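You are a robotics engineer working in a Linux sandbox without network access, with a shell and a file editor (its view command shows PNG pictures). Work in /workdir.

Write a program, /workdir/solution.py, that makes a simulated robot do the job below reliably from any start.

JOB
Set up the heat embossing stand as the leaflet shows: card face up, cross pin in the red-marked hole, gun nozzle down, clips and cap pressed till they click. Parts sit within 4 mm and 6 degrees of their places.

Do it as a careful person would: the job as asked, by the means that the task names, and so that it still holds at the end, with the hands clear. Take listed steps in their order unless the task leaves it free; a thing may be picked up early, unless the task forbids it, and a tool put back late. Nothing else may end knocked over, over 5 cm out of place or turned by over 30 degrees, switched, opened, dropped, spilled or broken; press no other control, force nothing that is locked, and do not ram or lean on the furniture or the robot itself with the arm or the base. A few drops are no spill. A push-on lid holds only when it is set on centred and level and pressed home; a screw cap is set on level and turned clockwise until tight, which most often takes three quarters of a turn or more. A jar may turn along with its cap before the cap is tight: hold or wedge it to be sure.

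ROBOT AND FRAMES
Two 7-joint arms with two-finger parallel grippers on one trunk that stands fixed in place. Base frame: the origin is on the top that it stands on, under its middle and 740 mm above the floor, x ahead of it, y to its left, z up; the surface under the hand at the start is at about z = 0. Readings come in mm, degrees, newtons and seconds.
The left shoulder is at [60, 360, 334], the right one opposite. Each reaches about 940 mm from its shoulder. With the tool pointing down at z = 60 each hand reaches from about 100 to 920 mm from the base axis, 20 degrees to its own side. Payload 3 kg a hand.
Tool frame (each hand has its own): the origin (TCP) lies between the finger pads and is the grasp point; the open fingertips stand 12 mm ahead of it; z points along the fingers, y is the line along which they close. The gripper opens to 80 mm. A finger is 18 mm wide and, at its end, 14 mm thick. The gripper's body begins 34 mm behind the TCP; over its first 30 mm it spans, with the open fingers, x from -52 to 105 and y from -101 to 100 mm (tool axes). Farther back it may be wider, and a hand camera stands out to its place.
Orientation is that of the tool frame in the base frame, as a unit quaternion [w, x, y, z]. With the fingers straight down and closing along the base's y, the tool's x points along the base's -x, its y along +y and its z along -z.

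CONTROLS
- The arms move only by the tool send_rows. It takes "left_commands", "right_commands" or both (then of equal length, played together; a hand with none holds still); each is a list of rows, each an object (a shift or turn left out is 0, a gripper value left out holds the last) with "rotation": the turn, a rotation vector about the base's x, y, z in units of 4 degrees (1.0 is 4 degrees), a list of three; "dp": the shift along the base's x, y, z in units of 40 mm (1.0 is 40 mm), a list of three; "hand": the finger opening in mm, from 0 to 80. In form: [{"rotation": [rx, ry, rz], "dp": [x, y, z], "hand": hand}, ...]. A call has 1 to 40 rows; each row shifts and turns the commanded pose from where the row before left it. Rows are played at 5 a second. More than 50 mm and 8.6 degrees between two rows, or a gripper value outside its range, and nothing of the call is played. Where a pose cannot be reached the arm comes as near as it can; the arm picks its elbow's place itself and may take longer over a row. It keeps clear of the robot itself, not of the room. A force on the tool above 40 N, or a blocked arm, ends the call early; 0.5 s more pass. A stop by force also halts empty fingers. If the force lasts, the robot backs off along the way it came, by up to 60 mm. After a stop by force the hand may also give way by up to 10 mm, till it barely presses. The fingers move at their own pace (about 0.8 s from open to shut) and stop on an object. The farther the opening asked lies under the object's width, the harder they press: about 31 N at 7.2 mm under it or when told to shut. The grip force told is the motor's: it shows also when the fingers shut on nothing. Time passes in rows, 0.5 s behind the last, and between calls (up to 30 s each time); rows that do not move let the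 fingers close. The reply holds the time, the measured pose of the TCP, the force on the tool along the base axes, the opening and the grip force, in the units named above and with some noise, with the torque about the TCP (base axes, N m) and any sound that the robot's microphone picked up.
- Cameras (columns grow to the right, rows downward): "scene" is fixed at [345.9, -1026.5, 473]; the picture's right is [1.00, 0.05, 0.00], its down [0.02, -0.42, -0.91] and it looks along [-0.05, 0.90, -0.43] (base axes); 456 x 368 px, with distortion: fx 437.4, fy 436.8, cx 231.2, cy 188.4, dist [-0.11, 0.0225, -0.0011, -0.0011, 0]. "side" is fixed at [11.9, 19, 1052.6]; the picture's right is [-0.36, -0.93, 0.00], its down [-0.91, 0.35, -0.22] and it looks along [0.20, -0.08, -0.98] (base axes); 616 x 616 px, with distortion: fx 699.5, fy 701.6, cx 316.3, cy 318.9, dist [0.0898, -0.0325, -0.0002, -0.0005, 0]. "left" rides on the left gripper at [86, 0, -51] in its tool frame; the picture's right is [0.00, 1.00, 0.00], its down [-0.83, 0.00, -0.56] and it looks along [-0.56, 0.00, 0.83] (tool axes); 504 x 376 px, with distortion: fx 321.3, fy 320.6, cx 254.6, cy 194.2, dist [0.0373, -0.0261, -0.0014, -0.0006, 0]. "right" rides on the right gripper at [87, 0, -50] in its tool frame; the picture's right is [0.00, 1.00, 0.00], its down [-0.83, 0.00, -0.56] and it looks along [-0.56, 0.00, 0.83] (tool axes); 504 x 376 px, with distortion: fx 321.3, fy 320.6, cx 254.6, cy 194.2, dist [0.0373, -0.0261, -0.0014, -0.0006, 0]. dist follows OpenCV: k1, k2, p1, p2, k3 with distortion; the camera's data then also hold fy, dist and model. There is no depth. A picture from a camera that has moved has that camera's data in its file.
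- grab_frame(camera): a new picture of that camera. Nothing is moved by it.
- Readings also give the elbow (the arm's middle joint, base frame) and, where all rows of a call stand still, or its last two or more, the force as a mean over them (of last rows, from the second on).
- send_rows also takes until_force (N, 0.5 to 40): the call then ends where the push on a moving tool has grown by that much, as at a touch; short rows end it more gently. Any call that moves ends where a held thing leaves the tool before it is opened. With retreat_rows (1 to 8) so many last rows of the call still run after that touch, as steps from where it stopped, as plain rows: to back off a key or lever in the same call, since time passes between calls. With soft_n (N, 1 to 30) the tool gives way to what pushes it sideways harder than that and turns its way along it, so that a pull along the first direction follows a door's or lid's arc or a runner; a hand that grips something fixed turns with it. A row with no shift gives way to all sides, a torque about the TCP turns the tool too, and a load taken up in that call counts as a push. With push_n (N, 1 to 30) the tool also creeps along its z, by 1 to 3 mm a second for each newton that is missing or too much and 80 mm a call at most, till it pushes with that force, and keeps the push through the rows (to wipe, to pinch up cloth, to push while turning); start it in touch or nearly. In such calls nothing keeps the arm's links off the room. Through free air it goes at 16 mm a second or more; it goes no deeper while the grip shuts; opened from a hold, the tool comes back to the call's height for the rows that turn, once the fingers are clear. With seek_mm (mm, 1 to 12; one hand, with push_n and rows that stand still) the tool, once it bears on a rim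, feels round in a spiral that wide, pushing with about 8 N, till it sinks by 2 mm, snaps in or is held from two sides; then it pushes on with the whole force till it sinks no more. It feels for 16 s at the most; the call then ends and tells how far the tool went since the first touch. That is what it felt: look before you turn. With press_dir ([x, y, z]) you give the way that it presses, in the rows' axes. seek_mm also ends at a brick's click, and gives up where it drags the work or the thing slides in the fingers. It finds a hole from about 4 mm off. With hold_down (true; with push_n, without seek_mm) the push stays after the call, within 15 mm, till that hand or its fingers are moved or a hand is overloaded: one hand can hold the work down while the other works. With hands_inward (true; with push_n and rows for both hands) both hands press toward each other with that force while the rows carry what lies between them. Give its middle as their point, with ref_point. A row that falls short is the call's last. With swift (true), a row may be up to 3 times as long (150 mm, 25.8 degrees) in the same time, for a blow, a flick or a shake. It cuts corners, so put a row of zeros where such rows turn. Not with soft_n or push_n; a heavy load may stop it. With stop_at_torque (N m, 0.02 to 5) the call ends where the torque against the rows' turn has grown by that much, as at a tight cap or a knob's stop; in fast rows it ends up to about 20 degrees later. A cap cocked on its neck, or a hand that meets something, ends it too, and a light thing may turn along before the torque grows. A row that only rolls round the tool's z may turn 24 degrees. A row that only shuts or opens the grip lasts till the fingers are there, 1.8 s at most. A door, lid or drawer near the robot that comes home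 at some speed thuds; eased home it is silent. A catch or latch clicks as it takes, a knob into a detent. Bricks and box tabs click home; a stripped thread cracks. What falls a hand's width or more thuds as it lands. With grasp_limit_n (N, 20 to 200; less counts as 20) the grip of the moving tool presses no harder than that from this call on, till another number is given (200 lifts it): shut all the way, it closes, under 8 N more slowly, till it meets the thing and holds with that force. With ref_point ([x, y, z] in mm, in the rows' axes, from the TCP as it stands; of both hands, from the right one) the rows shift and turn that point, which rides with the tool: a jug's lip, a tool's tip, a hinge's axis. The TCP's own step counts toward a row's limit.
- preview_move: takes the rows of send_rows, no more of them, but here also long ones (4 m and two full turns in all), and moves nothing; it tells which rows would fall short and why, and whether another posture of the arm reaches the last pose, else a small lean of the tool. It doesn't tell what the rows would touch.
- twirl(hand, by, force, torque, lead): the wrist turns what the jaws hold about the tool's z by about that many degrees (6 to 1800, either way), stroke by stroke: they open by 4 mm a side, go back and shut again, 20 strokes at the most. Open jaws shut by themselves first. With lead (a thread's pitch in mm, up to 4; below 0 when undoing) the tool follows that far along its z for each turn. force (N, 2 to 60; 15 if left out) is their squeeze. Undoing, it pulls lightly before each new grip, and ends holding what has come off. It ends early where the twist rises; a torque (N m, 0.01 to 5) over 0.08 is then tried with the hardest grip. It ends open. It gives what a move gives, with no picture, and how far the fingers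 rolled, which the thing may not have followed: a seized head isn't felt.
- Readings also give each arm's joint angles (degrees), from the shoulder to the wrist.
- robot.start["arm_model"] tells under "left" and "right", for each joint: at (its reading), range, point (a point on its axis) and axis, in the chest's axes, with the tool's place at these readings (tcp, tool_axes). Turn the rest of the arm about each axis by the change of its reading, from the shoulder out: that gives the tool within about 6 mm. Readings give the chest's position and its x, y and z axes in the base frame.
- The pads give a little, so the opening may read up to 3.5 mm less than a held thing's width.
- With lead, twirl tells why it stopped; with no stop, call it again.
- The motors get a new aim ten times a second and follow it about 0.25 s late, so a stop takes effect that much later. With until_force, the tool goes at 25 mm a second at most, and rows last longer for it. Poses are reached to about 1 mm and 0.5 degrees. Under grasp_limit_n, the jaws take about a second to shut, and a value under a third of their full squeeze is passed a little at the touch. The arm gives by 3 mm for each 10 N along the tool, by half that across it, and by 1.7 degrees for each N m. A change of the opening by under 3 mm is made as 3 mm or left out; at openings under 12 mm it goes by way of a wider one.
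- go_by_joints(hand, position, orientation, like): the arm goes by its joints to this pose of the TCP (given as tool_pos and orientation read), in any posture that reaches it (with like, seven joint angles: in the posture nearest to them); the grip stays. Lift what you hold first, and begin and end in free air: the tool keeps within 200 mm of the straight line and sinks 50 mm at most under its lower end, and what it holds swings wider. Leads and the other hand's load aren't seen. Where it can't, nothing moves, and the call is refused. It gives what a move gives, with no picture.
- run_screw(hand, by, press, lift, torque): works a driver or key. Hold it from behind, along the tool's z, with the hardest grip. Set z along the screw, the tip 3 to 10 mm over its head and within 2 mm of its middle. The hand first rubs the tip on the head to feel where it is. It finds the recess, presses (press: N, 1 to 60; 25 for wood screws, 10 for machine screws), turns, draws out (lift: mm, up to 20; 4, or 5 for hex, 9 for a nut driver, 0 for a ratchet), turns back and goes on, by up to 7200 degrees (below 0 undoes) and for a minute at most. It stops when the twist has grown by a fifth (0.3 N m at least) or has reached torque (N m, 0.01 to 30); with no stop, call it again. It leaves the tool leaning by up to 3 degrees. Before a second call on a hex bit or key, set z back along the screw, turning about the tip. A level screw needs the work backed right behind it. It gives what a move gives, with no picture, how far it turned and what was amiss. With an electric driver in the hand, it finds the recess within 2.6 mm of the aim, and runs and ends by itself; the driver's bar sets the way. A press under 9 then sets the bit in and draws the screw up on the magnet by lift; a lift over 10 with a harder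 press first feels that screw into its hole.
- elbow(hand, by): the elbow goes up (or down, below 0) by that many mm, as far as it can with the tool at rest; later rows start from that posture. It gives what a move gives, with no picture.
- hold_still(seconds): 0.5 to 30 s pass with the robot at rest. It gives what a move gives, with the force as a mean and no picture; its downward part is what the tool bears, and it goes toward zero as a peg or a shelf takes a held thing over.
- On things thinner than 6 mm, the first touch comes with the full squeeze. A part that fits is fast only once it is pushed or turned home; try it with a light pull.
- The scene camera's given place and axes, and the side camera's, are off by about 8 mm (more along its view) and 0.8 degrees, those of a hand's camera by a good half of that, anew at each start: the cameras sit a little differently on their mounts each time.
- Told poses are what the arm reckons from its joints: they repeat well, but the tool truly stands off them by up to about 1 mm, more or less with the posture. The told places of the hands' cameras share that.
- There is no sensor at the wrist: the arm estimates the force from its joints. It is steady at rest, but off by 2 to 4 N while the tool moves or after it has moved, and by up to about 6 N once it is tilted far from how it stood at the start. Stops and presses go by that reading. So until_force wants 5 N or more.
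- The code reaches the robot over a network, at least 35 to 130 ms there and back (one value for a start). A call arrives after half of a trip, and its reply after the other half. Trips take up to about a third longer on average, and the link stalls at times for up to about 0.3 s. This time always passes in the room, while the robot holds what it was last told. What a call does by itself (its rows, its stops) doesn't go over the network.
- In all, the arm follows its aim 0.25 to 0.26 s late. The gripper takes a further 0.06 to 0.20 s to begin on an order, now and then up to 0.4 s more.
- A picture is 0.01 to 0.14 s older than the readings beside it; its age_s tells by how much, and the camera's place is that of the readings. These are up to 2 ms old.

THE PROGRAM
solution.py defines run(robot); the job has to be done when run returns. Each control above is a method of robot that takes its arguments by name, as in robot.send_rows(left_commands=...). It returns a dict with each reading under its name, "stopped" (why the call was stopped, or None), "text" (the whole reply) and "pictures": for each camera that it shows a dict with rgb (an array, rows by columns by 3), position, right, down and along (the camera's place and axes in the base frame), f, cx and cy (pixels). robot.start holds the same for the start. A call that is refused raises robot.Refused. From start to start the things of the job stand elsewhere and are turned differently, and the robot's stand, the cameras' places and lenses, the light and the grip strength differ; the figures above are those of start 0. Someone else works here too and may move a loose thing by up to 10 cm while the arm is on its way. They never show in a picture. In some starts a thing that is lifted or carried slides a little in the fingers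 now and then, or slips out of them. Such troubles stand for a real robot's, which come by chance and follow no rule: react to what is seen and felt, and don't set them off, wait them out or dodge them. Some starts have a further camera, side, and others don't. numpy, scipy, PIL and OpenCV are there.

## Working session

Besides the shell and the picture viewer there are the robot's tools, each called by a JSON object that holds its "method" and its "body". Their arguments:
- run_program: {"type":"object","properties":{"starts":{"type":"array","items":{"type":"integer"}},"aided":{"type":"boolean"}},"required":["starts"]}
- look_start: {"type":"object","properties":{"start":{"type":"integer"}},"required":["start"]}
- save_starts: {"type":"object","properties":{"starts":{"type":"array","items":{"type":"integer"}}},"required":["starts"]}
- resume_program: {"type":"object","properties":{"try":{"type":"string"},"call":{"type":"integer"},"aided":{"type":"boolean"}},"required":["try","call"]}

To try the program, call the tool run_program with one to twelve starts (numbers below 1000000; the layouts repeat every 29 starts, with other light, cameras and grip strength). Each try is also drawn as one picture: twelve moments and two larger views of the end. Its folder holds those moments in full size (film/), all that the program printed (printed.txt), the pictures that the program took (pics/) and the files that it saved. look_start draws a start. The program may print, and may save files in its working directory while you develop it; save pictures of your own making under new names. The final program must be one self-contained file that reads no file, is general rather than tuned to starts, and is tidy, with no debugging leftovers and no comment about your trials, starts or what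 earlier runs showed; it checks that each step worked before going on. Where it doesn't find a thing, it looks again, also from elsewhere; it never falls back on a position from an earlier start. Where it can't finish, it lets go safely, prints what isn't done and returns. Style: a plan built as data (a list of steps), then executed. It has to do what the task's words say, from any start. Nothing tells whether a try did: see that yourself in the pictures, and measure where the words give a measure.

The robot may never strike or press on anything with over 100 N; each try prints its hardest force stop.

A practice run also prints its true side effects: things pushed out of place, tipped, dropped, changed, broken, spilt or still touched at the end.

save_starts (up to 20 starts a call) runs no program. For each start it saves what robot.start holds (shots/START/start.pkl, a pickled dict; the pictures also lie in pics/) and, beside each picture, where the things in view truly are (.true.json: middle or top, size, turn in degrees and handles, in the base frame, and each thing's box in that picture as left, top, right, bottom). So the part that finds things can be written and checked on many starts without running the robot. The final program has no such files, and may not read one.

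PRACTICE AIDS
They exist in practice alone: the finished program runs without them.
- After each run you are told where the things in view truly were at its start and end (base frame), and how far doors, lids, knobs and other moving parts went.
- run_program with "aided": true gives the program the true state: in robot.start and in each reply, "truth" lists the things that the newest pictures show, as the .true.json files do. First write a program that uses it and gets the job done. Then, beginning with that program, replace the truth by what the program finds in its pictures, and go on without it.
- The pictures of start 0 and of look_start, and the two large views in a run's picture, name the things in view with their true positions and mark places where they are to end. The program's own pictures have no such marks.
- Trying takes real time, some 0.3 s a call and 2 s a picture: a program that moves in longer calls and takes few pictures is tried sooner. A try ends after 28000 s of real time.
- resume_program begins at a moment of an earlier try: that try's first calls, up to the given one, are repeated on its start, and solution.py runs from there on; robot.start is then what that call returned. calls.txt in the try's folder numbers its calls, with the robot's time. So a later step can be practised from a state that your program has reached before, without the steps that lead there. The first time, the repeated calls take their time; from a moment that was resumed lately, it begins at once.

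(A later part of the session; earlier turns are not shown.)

{"method": "run_program", "body": {"starts": [107,111,114,115,116,117,118,119,120,121,122,123], "aided": true}}

```text
start 107: the program ran to its end; ended at 642 s after 450 calls; force stops 0; side effects: none; picture: runs/049_start107/film.png
truly, at the start (base frame, mm): gold powder pot middle [247.0, 1.0, 28.0], turned -119.0 degrees; copper powder pot middle [151.0, -23.0, 23.0], turned 22.0 degrees; silver powder pot middle [188.0, -87.0, 28.0], turned -44.0 degrees; white tile middle [472.0, 291.0, 13.0], turned -125.0 degrees; powdered card middle [330.0, 255.0, 20.0], turned -90.0 degrees; square column middle [440.0, 135.0, 88.0], turned -90.0 degrees; cross pin middle [355.0, -238.0, 18.0], turned 152.0 degrees; holder arm middle [322.0, 145.0, 25.0], turned -90.0 degrees; cordless heat gun middle [446.0, -310.0, 32.0], turned -180.0 degrees; red clip middle [215.0, 262.0, 18.0], turned -57.0 degrees; red clip middle [117.0, 164.0, 9.0], turned 180.0 degrees; column cap middle [102.0, 79.0, 8.0], turned 9.0 degrees; heat stand leaflet middle [615.0, -50.0, 133.0], turned -90.0 degrees; stand base middle [380.0, -50.0, 31.0], turned -90.0 degrees; purple project board middle [335.0, -50.0, 16.0], turned -90.0 degrees; napkin middle [381.0, 511.0, 27.0], its own corners [[279.0, 617.0, 45.0], [317.0, 480.0, 0.0], [472.0, 415.0, 8.0], [531.0, 496.0, 15.0]], 23% lying open
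truly, at the end (base frame, mm): gold powder pot middle [330.0, -137.0, 42.0], turned -149.0 degrees; copper powder pot middle [381.0, -135.0, 42.0], turned 121.0 degrees; silver powder pot middle [430.0, -137.0, 42.0], turned -53.0 degrees; white tile middle [353.0, -15.0, 27.0], turned -90.0 degrees; powdered card middle [352.0, -14.0, 33.0], turned -90.0 degrees; square column middle [426.0, -15.0, 102.0], turned -90.0 degrees; cross pin middle [426.0, -19.0, 110.0], turned -179.0 degrees; holder arm middle [382.0, -15.0, 126.0], turned -90.0 degrees; cordless heat gun middle [347.0, -14.0, 175.0], turned -62.0 degrees; red clip middle [352.0, -68.0, 44.0], turned -41.0 degrees; red clip middle [352.0, 38.0, 44.0], turned 155.0 degrees; column cap middle [424.0, -15.0, 181.0], turned -101.0 degrees
The stand is set up.

start 111: the program ran to its end; ended at 712 s after 489 calls; force stops 0; side effects: none; picture: runs/049_start111/film.png
truly, at the start (base frame, mm): gold powder pot middle [244.0, -89.0, 28.0], turned 36.0 degrees; copper powder pot middle [245.0, -199.0, 28.0], turned -155.0 degrees; silver powder pot middle [146.0, -78.0, 19.0], turned -100.0 degrees; white tile middle [407.0, 223.0, 13.0], turned 105.0 degrees; powdered card middle [330.0, 205.0, 20.0], turned -90.0 degrees; square column middle [440.0, 85.0, 88.0], turned -90.0 degrees; cross pin middle [356.0, -288.0, 18.0], turned 152.0 degrees; holder arm middle [322.0, 95.0, 25.0], turned -90.0 degrees; cordless heat gun middle [446.0, -360.0, 32.0], turned -180.0 degrees; red clip middle [117.0, 205.0, 9.0], turned -67.0 degrees; red clip middle [164.0, 280.0, 16.0], turned 170.0 degrees; column cap middle [160.0, 74.0, 13.0], turned -92.0 degrees; heat stand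 leaflet middle [620.0, -122.0, 133.0], turned -90.0 degrees; napkin middle [381.0, 461.0, 27.0], its own corners [[279.0, 567.0, 45.0], [317.0, 430.0, 0.0], [472.0, 366.0, 8.0], [531.0, 447.0, 15.0]], 23% lying open; stand base middle [380.0, -100.0, 31.0], turned -90.0 degrees; patterned paper pad middle [615.0, 540.0, 5.0], turned -83.0 degrees
truly, at the end (base frame, mm): gold powder pot middle [330.0, -185.0, 42.0], turned 25.0 degrees; copper powder pot middle [380.0, -186.0, 42.0], turned -165.0 degrees; silver powder pot middle [430.0, -186.0, 42.0], turned -140.0 degrees; white tile middle [353.0, -65.0, 27.0], turned 90.0 degrees; powdered card middle [353.0, -65.0, 33.0], turned -91.0 degrees; square column middle [426.0, -65.0, 102.0], turned -90.0 degrees; cross pin middle [426.0, -69.0, 110.0], turned -180.0 degrees; holder arm middle [382.0, -65.0, 126.0], turned -90.0 degrees; cordless heat gun middle [347.0, -65.0, 175.0], turned -81.0 degrees; red clip middle [352.0, -118.0, 44.0], turned -37.0 degrees; red clip middle [352.0, -12.0, 44.0], turned 38.0 degrees; column cap middle [424.0, -65.0, 181.0], turned 178.0 degrees
Trying again, as the gold pot is not where it was.
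The stand is set up.

start 114: the program ran to its end; ended at 567 s after 436 calls; force stops 0; side effects: none; picture: runs/049_start114/film.png
truly, at the start (base frame, mm): gold powder pot middle [246.0, 12.0, 28.0], turned -157.0 degrees; copper powder pot middle [147.0, -153.0, 19.0], turned -54.0 degrees; silver powder pot middle [224.0, -153.0, 28.0], turned -4.0 degrees; white tile middle [321.0, 318.0, 13.0], turned 180.0 degrees; powdered card middle [330.0, 255.0, 20.0], turned -90.0 degrees; square column middle [440.0, 135.0, 88.0], turned -90.0 degrees; cross pin middle [356.0, -238.0, 18.0], turned 152.0 degrees; holder arm middle [321.0, 145.0, 25.0], turned -90.0 degrees; cordless heat gun middle [446.0, -310.0, 32.0], turned -180.0 degrees; red clip middle [176.0, 257.0, 18.0], turned 123.0 degrees; red clip middle [261.0, 234.0, 18.0], turned 34.0 degrees; column cap middle [112.0, 121.0, 8.0], turned 170.0 degrees; heat stand leaflet middle [615.0, -62.0, 133.0], turned -90.0 degrees; napkin middle [380.0, 511.0, 27.0], its own corners [[279.0, 617.0, 45.0], [317.0, 480.0, 0.0], [472.0, 416.0, 8.0], [531.0, 497.0, 15.0]], 23% lying open; patterned paper pad middle [615.0, 590.0, 5.0], turned -83.0 degrees; stand base middle [380.0, -50.0, 31.0], turned -90.0 degrees
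truly, at the end (base frame, mm): gold powder pot middle [331.0, -136.0, 42.0], turned 163.0 degrees; copper powder pot middle [380.0, -136.0, 42.0], turned -53.0 degrees; silver powder pot middle [430.0, -136.0, 42.0], turned -14.0 degrees; white tile middle [353.0, -15.0, 27.0], turned 90.0 degrees; powdered card middle [353.0, -14.0, 33.0], turned -90.0 degrees; square column middle [426.0, -14.0, 102.0], turned -90.0 degrees; cross pin middle [426.0, -18.0, 110.0], turned 0.0 degrees; holder arm middle [382.0, -14.0, 126.0], turned -90.0 degrees; cordless heat gun middle [347.0, -14.0, 175.0], turned -62.0 degrees; red clip middle [352.0, -68.0, 44.0], turned 142.0 degrees; red clip middle [352.0, 38.0, 44.0], turned 14.0 degrees; column cap middle [424.0, -14.0, 181.0], turned 150.0 degrees
The stand is set up.

start 115: the program ran to its end; ended at 578 s after 426 calls; force stops 0; side effects: none; picture: runs/049_start115/film.png
truly, at the start (base frame, mm): gold powder pot middle [150.0, -56.0, 19.0], turned -150.0 degrees; copper powder pot middle [183.0, -139.0, 28.0], turned -114.0 degrees; silver powder pot middle [235.0, -8.0, 28.0], turned 180.0 degrees; white tile middle [443.0, 247.0, 13.0], turned -172.0 degrees; powdered card middle [330.0, 205.0, 20.0], turned -90.0 degrees; square column middle [440.0, 85.0, 88.0], turned -90.0 degrees; cross pin middle [356.0, -288.0, 18.0], turned 152.0 degrees; holder arm middle [333.0, 76.0, 25.0], turned -104.0 degrees; cordless heat gun middle [446.0, -360.0, 32.0], turned -180.0 degrees; red clip middle [171.0, 231.0, 18.0], turned 47.0 degrees; red clip middle [82.0, 147.0, 9.0], turned 149.0 degrees; column cap middle [199.0, -269.0, 17.0], turned 180.0 degrees; heat stand leaflet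 middle [625.0, -103.0, 133.0], turned -89.0 degrees; stand base middle [380.0, -100.0, 31.0], turned -90.0 degrees; purple project board middle [335.0, -100.0, 16.0], turned -90.0 degrees; napkin middle [381.0, 461.0, 27.0], its own corners [[279.0, 567.0, 45.0], [317.0, 430.0, 0.0], [472.0, 366.0, 8.0], [531.0, 447.0, 15.0]], 23% lying open
truly, at the end (base frame, mm): gold powder pot middle [330.0, -186.0, 42.0], turned -180.0 degrees; copper powder pot middle [380.0, -186.0, 42.0], turned -124.0 degrees; silver powder pot middle [431.0, -186.0, 42.0], turned 130.0 degrees; white tile middle [353.0, -64.0, 27.0], turned 90.0 degrees; powdered card middle [352.0, -65.0, 33.0], turned -89.0 degrees; square column middle [426.0, -65.0, 102.0], turned -90.0 degrees; cross pin middle [426.0, -69.0, 110.0], turned 0.0 degrees; holder arm middle [382.0, -65.0, 126.0], turned -90.0 degrees; cordless heat gun middle [347.0, -66.0, 175.0], turned -81.0 degrees; red clip middle [352.0, -118.0, 44.0], turned 87.0 degrees; red clip middle [352.0, -12.0, 44.0], turned 129.0 degrees; column cap middle [424.0, -66.0, 181.0], turned -139.0 degrees
The stand is set up.

start 116: the program ran to its end; ended at 987 s after 654 calls; force stops 1, the hardest at 40 N; side effects: none; picture: runs/049_start116/film.png
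truly, at the start (base frame, mm): gold powder pot middle [228.0, -95.0, 28.0], turned -109.0 degrees; copper powder pot middle [193.0, -287.0, 28.0], turned -112.0 degrees; silver powder pot middle [134.0, -129.0, 17.0], turned -92.0 degrees; white tile middle [473.0, 73.0, 13.0], turned 103.0 degrees; powdered card middle [330.0, 105.0, 20.0], turned -90.0 degrees; square column middle [440.0, -15.0, 88.0], turned -90.0 degrees; cross pin middle [356.0, -388.0, 18.0], turned 152.0 degrees; holder arm middle [322.0, -5.0, 25.0], turned -90.0 degrees; cordless heat gun middle [446.0, -460.0, 32.0], turned -180.0 degrees; red clip middle [203.0, 128.0, 18.0], turned 111.0 degrees; red clip middle [183.0, 196.0, 16.0], turned 162.0 degrees; column cap middle [203.0, -10.0, 17.0], turned 178.0 degrees; heat stand leaflet middle [623.0, -226.0, 133.0], turned -89.0 degrees; stand base middle [380.0, -200.0, 31.0], turned -90.0 degrees; purple project board middle [335.0, -200.0, 16.0], turned -90.0 degrees; teal ribbon reel middle [670.0, -700.0, 10.0], turned 90.0 degrees
truly, at the end (base frame, mm): gold powder pot middle [330.0, -286.0, 42.0], turned -108.0 degrees; copper powder pot middle [380.0, -286.0, 42.0], turned -103.0 degrees; silver powder pot middle [440.0, -287.0, 45.0], turned -61.0 degrees; white tile middle [353.0, -166.0, 27.0], turned 90.0 degrees; powdered card middle [352.0, -165.0, 33.0], turned -90.0 degrees; square column middle [428.0, -165.0, 102.0], turned -90.0 degrees; cross pin middle [511.0, -263.0, 9.0], turned -180.0 degrees; holder arm middle [322.0, -5.0, 25.0], turned -90.0 degrees; cordless heat gun middle [446.0, -460.0, 32.0], turned -180.0 degrees; red clip middle [352.0, -218.0, 44.0], turned 11.0 degrees; red clip middle [352.0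, -112.0, 44.0], turned -143.0 degrees; column cap middle [203.0, -10.0, 17.0], turned 178.0 degrees; heat stand leaflet middle [636.0, -230.0, 133.0], turned -87.0 degrees
Trying again, as the first clip is not where it was.
Trying again, as no grip on the pin leaves the hand enough room.
Moving the silver pot aside to get at the pin.
Trying again, as the silver pot is held up 3 mm short of its place.
Trying again, as no grip on the pin leaves the hand enough room.
Trying again, as no grip on the pin leaves the hand enough room.
Trying again, as no grip on the pin leaves the hand enough room.
Trying again, as no grip on the pin leaves the hand enough room.
Trying again, as no grip on the pin leaves the hand enough room.
Stopping, as the pin could not be brought to its place.
Not done: stand the silver pot in its ring; push the pin through the red-marked hole; lower the holder down the column onto the pin; press the cap on the column; hang the gun nozzle down in the holder's ring

start 117: the program ran to its end; ended at 609 s after 458 calls; force stops 0; side effects: none; picture: runs/049_start117/film.png
truly, at the start (base frame, mm): gold powder pot middle [225.0, -139.0, 28.0], turned -62.0 degrees; copper powder pot middle [235.0, -192.0, 28.0], turned -88.0 degrees; silver powder pot middle [164.0, -110.0, 19.0], turned 80.0 degrees; white tile middle [549.0, 155.0, 13.0], turned 175.0 degrees; powdered card middle [380.0, 205.0, 20.0], turned -90.0 degrees; square column middle [490.0, 85.0, 88.0], turned -90.0 degrees; cross pin middle [405.0, -288.0, 18.0], turned 152.0 degrees; holder arm middle [372.0, 95.0, 25.0], turned -90.0 degrees; cordless heat gun middle [496.0, -360.0, 32.0], turned -180.0 degrees; red clip middle [184.0, 184.0, 9.0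], turned 178.0 degrees; red clip middle [306.0, 264.0, 18.0], turned 46.0 degrees; column cap middle [251.0, 53.0, 17.0], turned 21.0 degrees; heat stand leaflet middle [676.0, -145.0, 133.0], turned -89.0 degrees; stand base middle [430.0, -100.0, 31.0], turned -90.0 degrees; napkin middle [431.0, 461.0, 27.0], its own corners [[329.0, 567.0, 45.0], [367.0, 430.0, 0.0], [522.0, 365.0, 8.0], [581.0, 446.0, 15.0]], 23% lying open; purple project board middle [385.0, -100.0, 16.0], turned -90.0 degrees
truly, at the end (base frame, mm): gold powder pot middle [380.0, -186.0, 42.0], turned -41.0 degrees; copper powder pot middle [431.0, -186.0, 42.0], turned -97.0 degrees; silver powder pot middle [480.0, -186.0, 42.0], turned -155.0 degrees; white tile middle [403.0, -65.0, 27.0], turned 90.0 degrees; powdered card middle [403.0, -65.0, 33.0], turned -90.0 degrees; square column middle [476.0, -65.0, 102.0], turned -90.0 degrees; cross pin middle [476.0, -68.0, 110.0], turned -177.0 degrees; holder arm middle [432.0, -65.0, 126.0], turned -90.0 degrees; cordless heat gun middle [397.0, -64.0, 175.0], turned -82.0 degrees; red clip middle [402.0, -12.0, 44.0], turned 149.0 degrees; red clip middle [402.0, -118.0, 44.0], turned 16.0 degrees; column cap middle [474.0, -65.0, 181.0], turned -9.0 degrees
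Trying again, as the silver pot has left the fingers.
The stand is set up.

start 118: the program ran to its end; ended at 650 s after 449 calls; force stops 0; side effects: none; picture: runs/049_start118/film.png
truly, at the start (base frame, mm): gold powder pot middle [302.0, -46.0, 28.0], turned -70.0 degrees; copper powder pot middle [181.0, -44.0, 19.0], turned -38.0 degrees; silver powder pot middle [235.0, -126.0, 28.0], turned 143.0 degrees; white tile middle [513.0, 240.0, 13.0], turned 54.0 degrees; powdered card middle [380.0, 205.0, 20.0], turned -90.0 degrees; square column middle [490.0, 85.0, 88.0], turned -90.0 degrees; cross pin middle [406.0, -288.0, 18.0], turned 152.0 degrees; holder arm middle [372.0, 95.0, 25.0], turned -90.0 degrees; cordless heat gun middle [496.0, -360.0, 32.0], turned -180.0 degrees; red clip middle [208.0, 237.0, 14.0], turned 13.0 degrees; red clip middle [293.0, 189.0, 18.0], turned -14.0 degrees; column cap middle [211.0, 15.0, 13.0], turned 1.0 degrees; heat stand leaflet middle [685.0, -142.0, 133.0], turned -90.0 degrees; stand base middle [430.0, -100.0, 31.0], turned -90.0 degrees; purple project board middle [385.0, -100.0, 16.0], turned -90.0 degrees; napkin middle [431.0, 461.0, 27.0], its own corners [[329.0, 567.0, 45.0], [367.0, 430.0, 0.0], [522.0, 366.0, 8.0], [581.0, 447.0, 15.0]], 23% lying open
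truly, at the end (base frame, mm): gold powder pot middle [381.0, -186.0, 42.0], turned -70.0 degrees; copper powder pot middle [431.0, -187.0, 42.0], turned -87.0 degrees; silver powder pot middle [481.0, -186.0, 42.0], turned 134.0 degrees; white tile middle [403.0, -65.0, 27.0], turned 90.0 degrees; powdered card middle [402.0, -65.0, 33.0], turned -90.0 degrees; square column middle [476.0, -65.0, 102.0], turned -90.0 degrees; cross pin middle [476.0, -68.0, 110.0], turned -179.0 degrees; holder arm middle [432.0, -65.0, 126.0], turned -90.0 degrees; cordless heat gun middle [397.0, -65.0, 175.0], turned -81.0 degrees; red clip middle [402.0, -12.0, 44.0], turned -28.0 degrees; red clip middle [402.0, -118.0, 44.0], turned -53.0 degrees; column cap middle [474.0, -65.0, 181.0], turned -110.0 degrees
The stand is set up.

start 119: the program ran to its end; ended at 569 s after 429 calls; force stops 0; side effects: none; picture: runs/049_start119/film.png
truly, at the start (base frame, mm): gold powder pot middle [234.0, -180.0, 28.0], turned 124.0 degrees; copper powder pot middle [305.0, -176.0, 28.0], turned 116.0 degrees; silver powder pot middle [242.0, -76.0, 28.0], turned 89.0 degrees; white tile middle [453.0, 302.0, 11.0], turned -90.0 degrees; powdered card middle [380.0, 205.0, 20.0], turned -90.0 degrees; square column middle [490.0, 85.0, 88.0], turned -90.0 degrees; cross pin middle [405.0, -288.0, 18.0], turned 152.0 degrees; holder arm middle [372.0, 95.0, 25.0], turned -90.0 degrees; cordless heat gun middle [496.0, -360.0, 32.0], turned -180.0 degrees; red clip middle [244.0, 237.0, 18.0], turned 16.0 degrees; red clip middle [178.0, 119.0, 9.0], turned 7.0 degrees; column cap middle [221.0, 12.0, 17.0], turned -70.0 degrees; heat stand leaflet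 middle [682.0, -119.0, 133.0], turned -91.0 degrees; stand base middle [430.0, -100.0, 31.0], turned -90.0 degrees; napkin middle [431.0, 461.0, 27.0], its own corners [[329.0, 567.0, 45.0], [367.0, 430.0, 0.0], [522.0, 365.0, 8.0], [581.0, 446.0, 15.0]], 23% lying open; patterned paper pad middle [665.0, 540.0, 5.0], turned -83.0 degrees
truly, at the end (base frame, mm): gold powder pot middle [380.0, -187.0, 42.0], turned 144.0 degrees; copper powder pot middle [430.0, -186.0, 42.0], turned 95.0 degrees; silver powder pot middle [480.0, -186.0, 42.0], turned 69.0 degrees; white tile middle [403.0, -65.0, 27.0], turned -90.0 degrees; powdered card middle [403.0, -66.0, 33.0], turned -90.0 degrees; square column middle [476.0, -65.0, 102.0], turned -90.0 degrees; cross pin middle [476.0, -71.0, 110.0], turned -178.0 degrees; holder arm middle [432.0, -65.0, 126.0], turned -90.0 degrees; cordless heat gun middle [397.0, -65.0, 175.0], turned -71.0 degrees; red clip middle [402.0, -118.0, 44.0], turned -25.0 degrees; red clip middle [402.0, -12.0, 44.0], turned -22.0 degrees; column cap middle [474.0, -65.0, 181.0], turned -70.0 degrees
The stand is set up.

start 120: the program ran to its end; ended at 693 s after 509 calls; force stops 0; side effects: none; picture: runs/049_start120/film.png
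truly, at the start (base frame, mm): gold powder pot middle [175.0, -68.0, 17.0], turned -108.0 degrees; copper powder pot middle [202.0, 36.0, 19.0], turned -154.0 degrees; silver powder pot middle [272.0, -97.0, 28.0], turned 105.0 degrees; white tile middle [472.0, 333.0, 13.0], turned -97.0 degrees; powdered card middle [380.0, 255.0, 20.0], turned -90.0 degrees; square column middle [490.0, 135.0, 88.0], turned -90.0 degrees; cross pin middle [405.0, -238.0, 18.0], turned 152.0 degrees; holder arm middle [372.0, 145.0, 25.0], turned -90.0 degrees; cordless heat gun middle [496.0, -310.0, 32.0], turned -180.0 degrees; red clip middle [239.0, 286.0, 18.0], turned 10.0 degrees; red clip middle [292.0, 385.0, 9.0], turned -134.0 degrees; column cap middle [238.0, 153.0, 17.0], turned -109.0 degrees; heat stand leaflet middle [674.0, -55.0, 133.0], turned -90.0 degrees; napkin middle [431.0, 511.0, 27.0], its own corners [[329.0, 617.0, 45.0], [367.0, 480.0, 0.0], [522.0, 415.0, 8.0], [581.0, 496.0, 15.0]], 23% lying open; stand base middle [430.0, -50.0, 31.0], turned -90.0 degrees; purple project board middle [385.0, -50.0, 16.0], turned -90.0 degrees
truly, at the end (base frame, mm): gold powder pot middle [380.0, -136.0, 42.0], turned 139.0 degrees; copper powder pot middle [431.0, -136.0, 42.0], turned 146.0 degrees; silver powder pot middle [480.0, -135.0, 42.0], turned 67.0 degrees; white tile middle [403.0, -15.0, 27.0], turned -90.0 degrees; powdered card middle [403.0, -15.0, 33.0], turned -90.0 degrees; square column middle [476.0, -15.0, 102.0], turned -90.0 degrees; cross pin middle [476.0, -21.0, 110.0], turned -180.0 degrees; holder arm middle [432.0, -15.0, 126.0], turned -90.0 degrees; cordless heat gun middle [397.0, -14.0, 175.0], turned -52.0 degrees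; red clip middle [402.0, 38.0, 44.0], turned -20.0 degrees; red clip middle [402.0, -68.0, 44.0], turned -100.0 degrees; column cap middle [474.0, -15.0, 181.0], turned -149.0 degrees
Trying again, as the silver pot is not where it was.
The stand is set up.

start 121: the program ran to its end; ended at 739 s after 521 calls; force stops 0; side effects: none; picture: runs/049_start121/film.png
truly, at the start (base frame, mm): gold powder pot middle [132.0, -139.0, 17.0], turned 108.0 degrees; copper powder pot middle [145.0, 4.0, 19.0], turned -100.0 degrees; silver powder pot middle [211.0, 30.0, 28.0], turned 63.0 degrees; white tile middle [494.0, 300.0, 13.0], turned 67.0 degrees; powdered card middle [330.0, 255.0, 20.0], turned -90.0 degrees; square column middle [440.0, 135.0, 88.0], turned -90.0 degrees; cross pin middle [355.0, -238.0, 18.0], turned 152.0 degrees; holder arm middle [322.0, 145.0, 25.0], turned -90.0 degrees; cordless heat gun middle [446.0, -310.0, 32.0], turned -180.0 degrees; red clip middle [164.0, 255.0, 16.0], turned -25.0 degrees; red clip middle [239.0, 346.0, 16.0], turned -139.0 degrees; column cap middle [89.0, 135.0, 8.0], turned 145.0 degrees; heat stand leaflet middle [621.0, -129.0, 133.0], turned -92.0 degrees; stand base middle [380.0, -50.0, 31.0], turned -90.0 degrees; purple project board middle [335.0, -50.0, 16.0], turned -90.0 degrees; napkin middle [381.0, 511.0, 27.0], its own corners [[279.0, 617.0, 45.0], [317.0, 480.0, 0.0], [472.0, 415.0, 8.0], [531.0, 496.0, 15.0]], 23% lying open
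truly, at the end (base frame, mm): gold powder pot middle [331.0, -136.0, 42.0], turned -39.0 degrees; copper powder pot middle [380.0, -136.0, 42.0], turned -100.0 degrees; silver powder pot middle [431.0, -135.0, 42.0], turned 4.0 degrees; white tile middle [352.0, -15.0, 27.0], turned 90.0 degrees; powdered card middle [353.0, -15.0, 33.0], turned -90.0 degrees; square column middle [426.0, -15.0, 102.0], turned -90.0 degrees; cross pin middle [426.0, -18.0, 110.0], turned 180.0 degrees; holder arm middle [382.0, -14.0, 126.0], turned -90.0 degrees; cordless heat gun middle [347.0, -14.0, 175.0], turned 49.0 degrees; red clip middle [352.0, 38.0, 44.0], turned -155.0 degrees; red clip middle [352.0, -68.0, 44.0], turned -104.0 degrees; column cap middle [424.0, -15.0, 181.0], turned 125.0 degrees
Trying again, as the tile has left the fingers.
Trying again, as the gold pot has left the fingers.
The stand is set up.

start 122: the program ran to its end; ended at 696 s after 510 calls; force stops 0; side effects: none; picture: runs/049_start122/film.png
truly, at the start (base frame, mm): gold powder pot middle [183.0, -25.0, 17.0], turned -88.0 degrees; copper powder pot middle [305.0, -9.0, 28.0], turned 4.0 degrees; silver powder pot middle [237.0, -109.0, 28.0], turned -34.0 degrees; white tile middle [545.0, 177.0, 13.0], turned 83.0 degrees; powdered card middle [380.0, 205.0, 20.0], turned -90.0 degrees; square column middle [490.0, 85.0, 88.0], turned -90.0 degrees; cross pin middle [406.0, -288.0, 18.0], turned 152.0 degrees; holder arm middle [372.0, 95.0, 25.0], turned -90.0 degrees; cordless heat gun middle [496.0, -360.0, 32.0], turned -180.0 degrees; red clip middle [175.0, 185.0, 9.0], turned 174.0 degrees; red clip middle [167.0, 269.0, 9.0], turned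 -29.0 degrees; column cap middle [136.0, 56.0, 8.0], turned 49.0 degrees; heat stand leaflet middle [676.0, -142.0, 133.0], turned -92.0 degrees; stand base middle [430.0, -100.0, 31.0], turned -90.0 degrees; napkin middle [431.0, 461.0, 27.0], its own corners [[329.0, 567.0, 45.0], [367.0, 430.0, 0.0], [522.0, 366.0, 8.0], [581.0, 447.0, 15.0]], 23% lying open; purple project board middle [385.0, -100.0, 16.0], turned -90.0 degrees
truly, at the end (base frame, mm): gold powder pot middle [380.0, -186.0, 42.0], turned -112.0 degrees; copper powder pot middle [431.0, -186.0, 42.0], turned -27.0 degrees; silver powder pot middle [480.0, -187.0, 42.0], turned -54.0 degrees; white tile middle [403.0, -65.0, 27.0], turned 90.0 degrees; powdered card middle [403.0, -65.0, 33.0], turned -89.0 degrees; square column middle [476.0, -65.0, 102.0], turned -90.0 degrees; cross pin middle [476.0, -69.0, 110.0], turned -179.0 degrees; holder arm middle [432.0, -65.0, 126.0], turned -90.0 degrees; cordless heat gun middle [397.0, -65.0, 175.0], turned -82.0 degrees; red clip middle [402.0, -12.0, 44.0], turned 144.0 degrees; red clip middle [402.0, -118.0, 44.0], turned -27.0 degrees; column cap middle [474.0, -65.0, 181.0], turned -83.0 degrees
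Trying again, as the cap has slid too far in the fingers.
The stand is set up.

start 123: the program ran to its end; ended at 555 s after 418 calls; force stops 0; side effects: none; picture: runs/049_start123/film.png
truly, at the start (base frame, mm): gold powder pot middle [280.0, -94.0, 28.0], turned -147.0 degrees; copper powder pot middle [197.0, -83.0, 19.0], turned -136.0 degrees; silver powder pot middle [245.0, -240.0, 28.0], turned 90.0 degrees; white tile middle [504.0, 207.0, 13.0], turned -20.0 degrees; powdered card middle [380.0, 155.0, 20.0], turned -90.0 degrees; square column middle [490.0, 35.0, 88.0], turned -90.0 degrees; cross pin middle [406.0, -338.0, 18.0], turned 152.0 degrees; holder arm middle [372.0, 45.0, 25.0], turned -90.0 degrees; cordless heat gun middle [496.0, -410.0, 32.0], turned -180.0 degrees; red clip middle [163.0, 141.0, 9.0], turned -28.0 degrees; red clip middle [237.0, 217.0, 18.0], turned 135.0 degrees; column cap middle [209.0, 31.0, 13.0], turned 145.0 degrees; stand base middle [430.0, -150.0, 31.0], turned -90.0 degrees; purple project board middle [385.0, -150.0, 16.0], turned -90.0 degrees; heat stand leaflet middle [674.0, -102.0, 133.0], turned -87.0 degrees; napkin middle [431.0, 411.0, 27.0], its own corners [[329.0, 517.0, 45.0], [367.0, 380.0, 0.0], [522.0, 316.0, 8.0], [581.0, 397.0, 15.0]], 23% lying open
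truly, at the end (base frame, mm): gold powder pot middle [381.0, -236.0, 42.0], turned -146.0 degrees; copper powder pot middle [430.0, -236.0, 42.0], turned -146.0 degrees; silver powder pot middle [480.0, -237.0, 42.0], turned 170.0 degrees; white tile middle [402.0, -115.0, 27.0], turned -90.0 degrees; powdered card middle [403.0, -115.0, 33.0], turned -90.0 degrees; square column middle [476.0, -115.0, 102.0], turned -90.0 degrees; cross pin middle [476.0, -121.0, 110.0], turned 0.0 degrees; holder arm middle [432.0, -115.0, 126.0], turned -90.0 degrees; cordless heat gun middle [397.0, -115.0, 175.0], turned -91.0 degrees; red clip middle [402.0, -62.0, 44.0], turned -59.0 degrees; red clip middle [402.0, -168.0, 44.0], turned 124.0 degrees; column cap middle [474.0, -114.0, 181.0], turned -133.0 degrees
The stand is set up.
```

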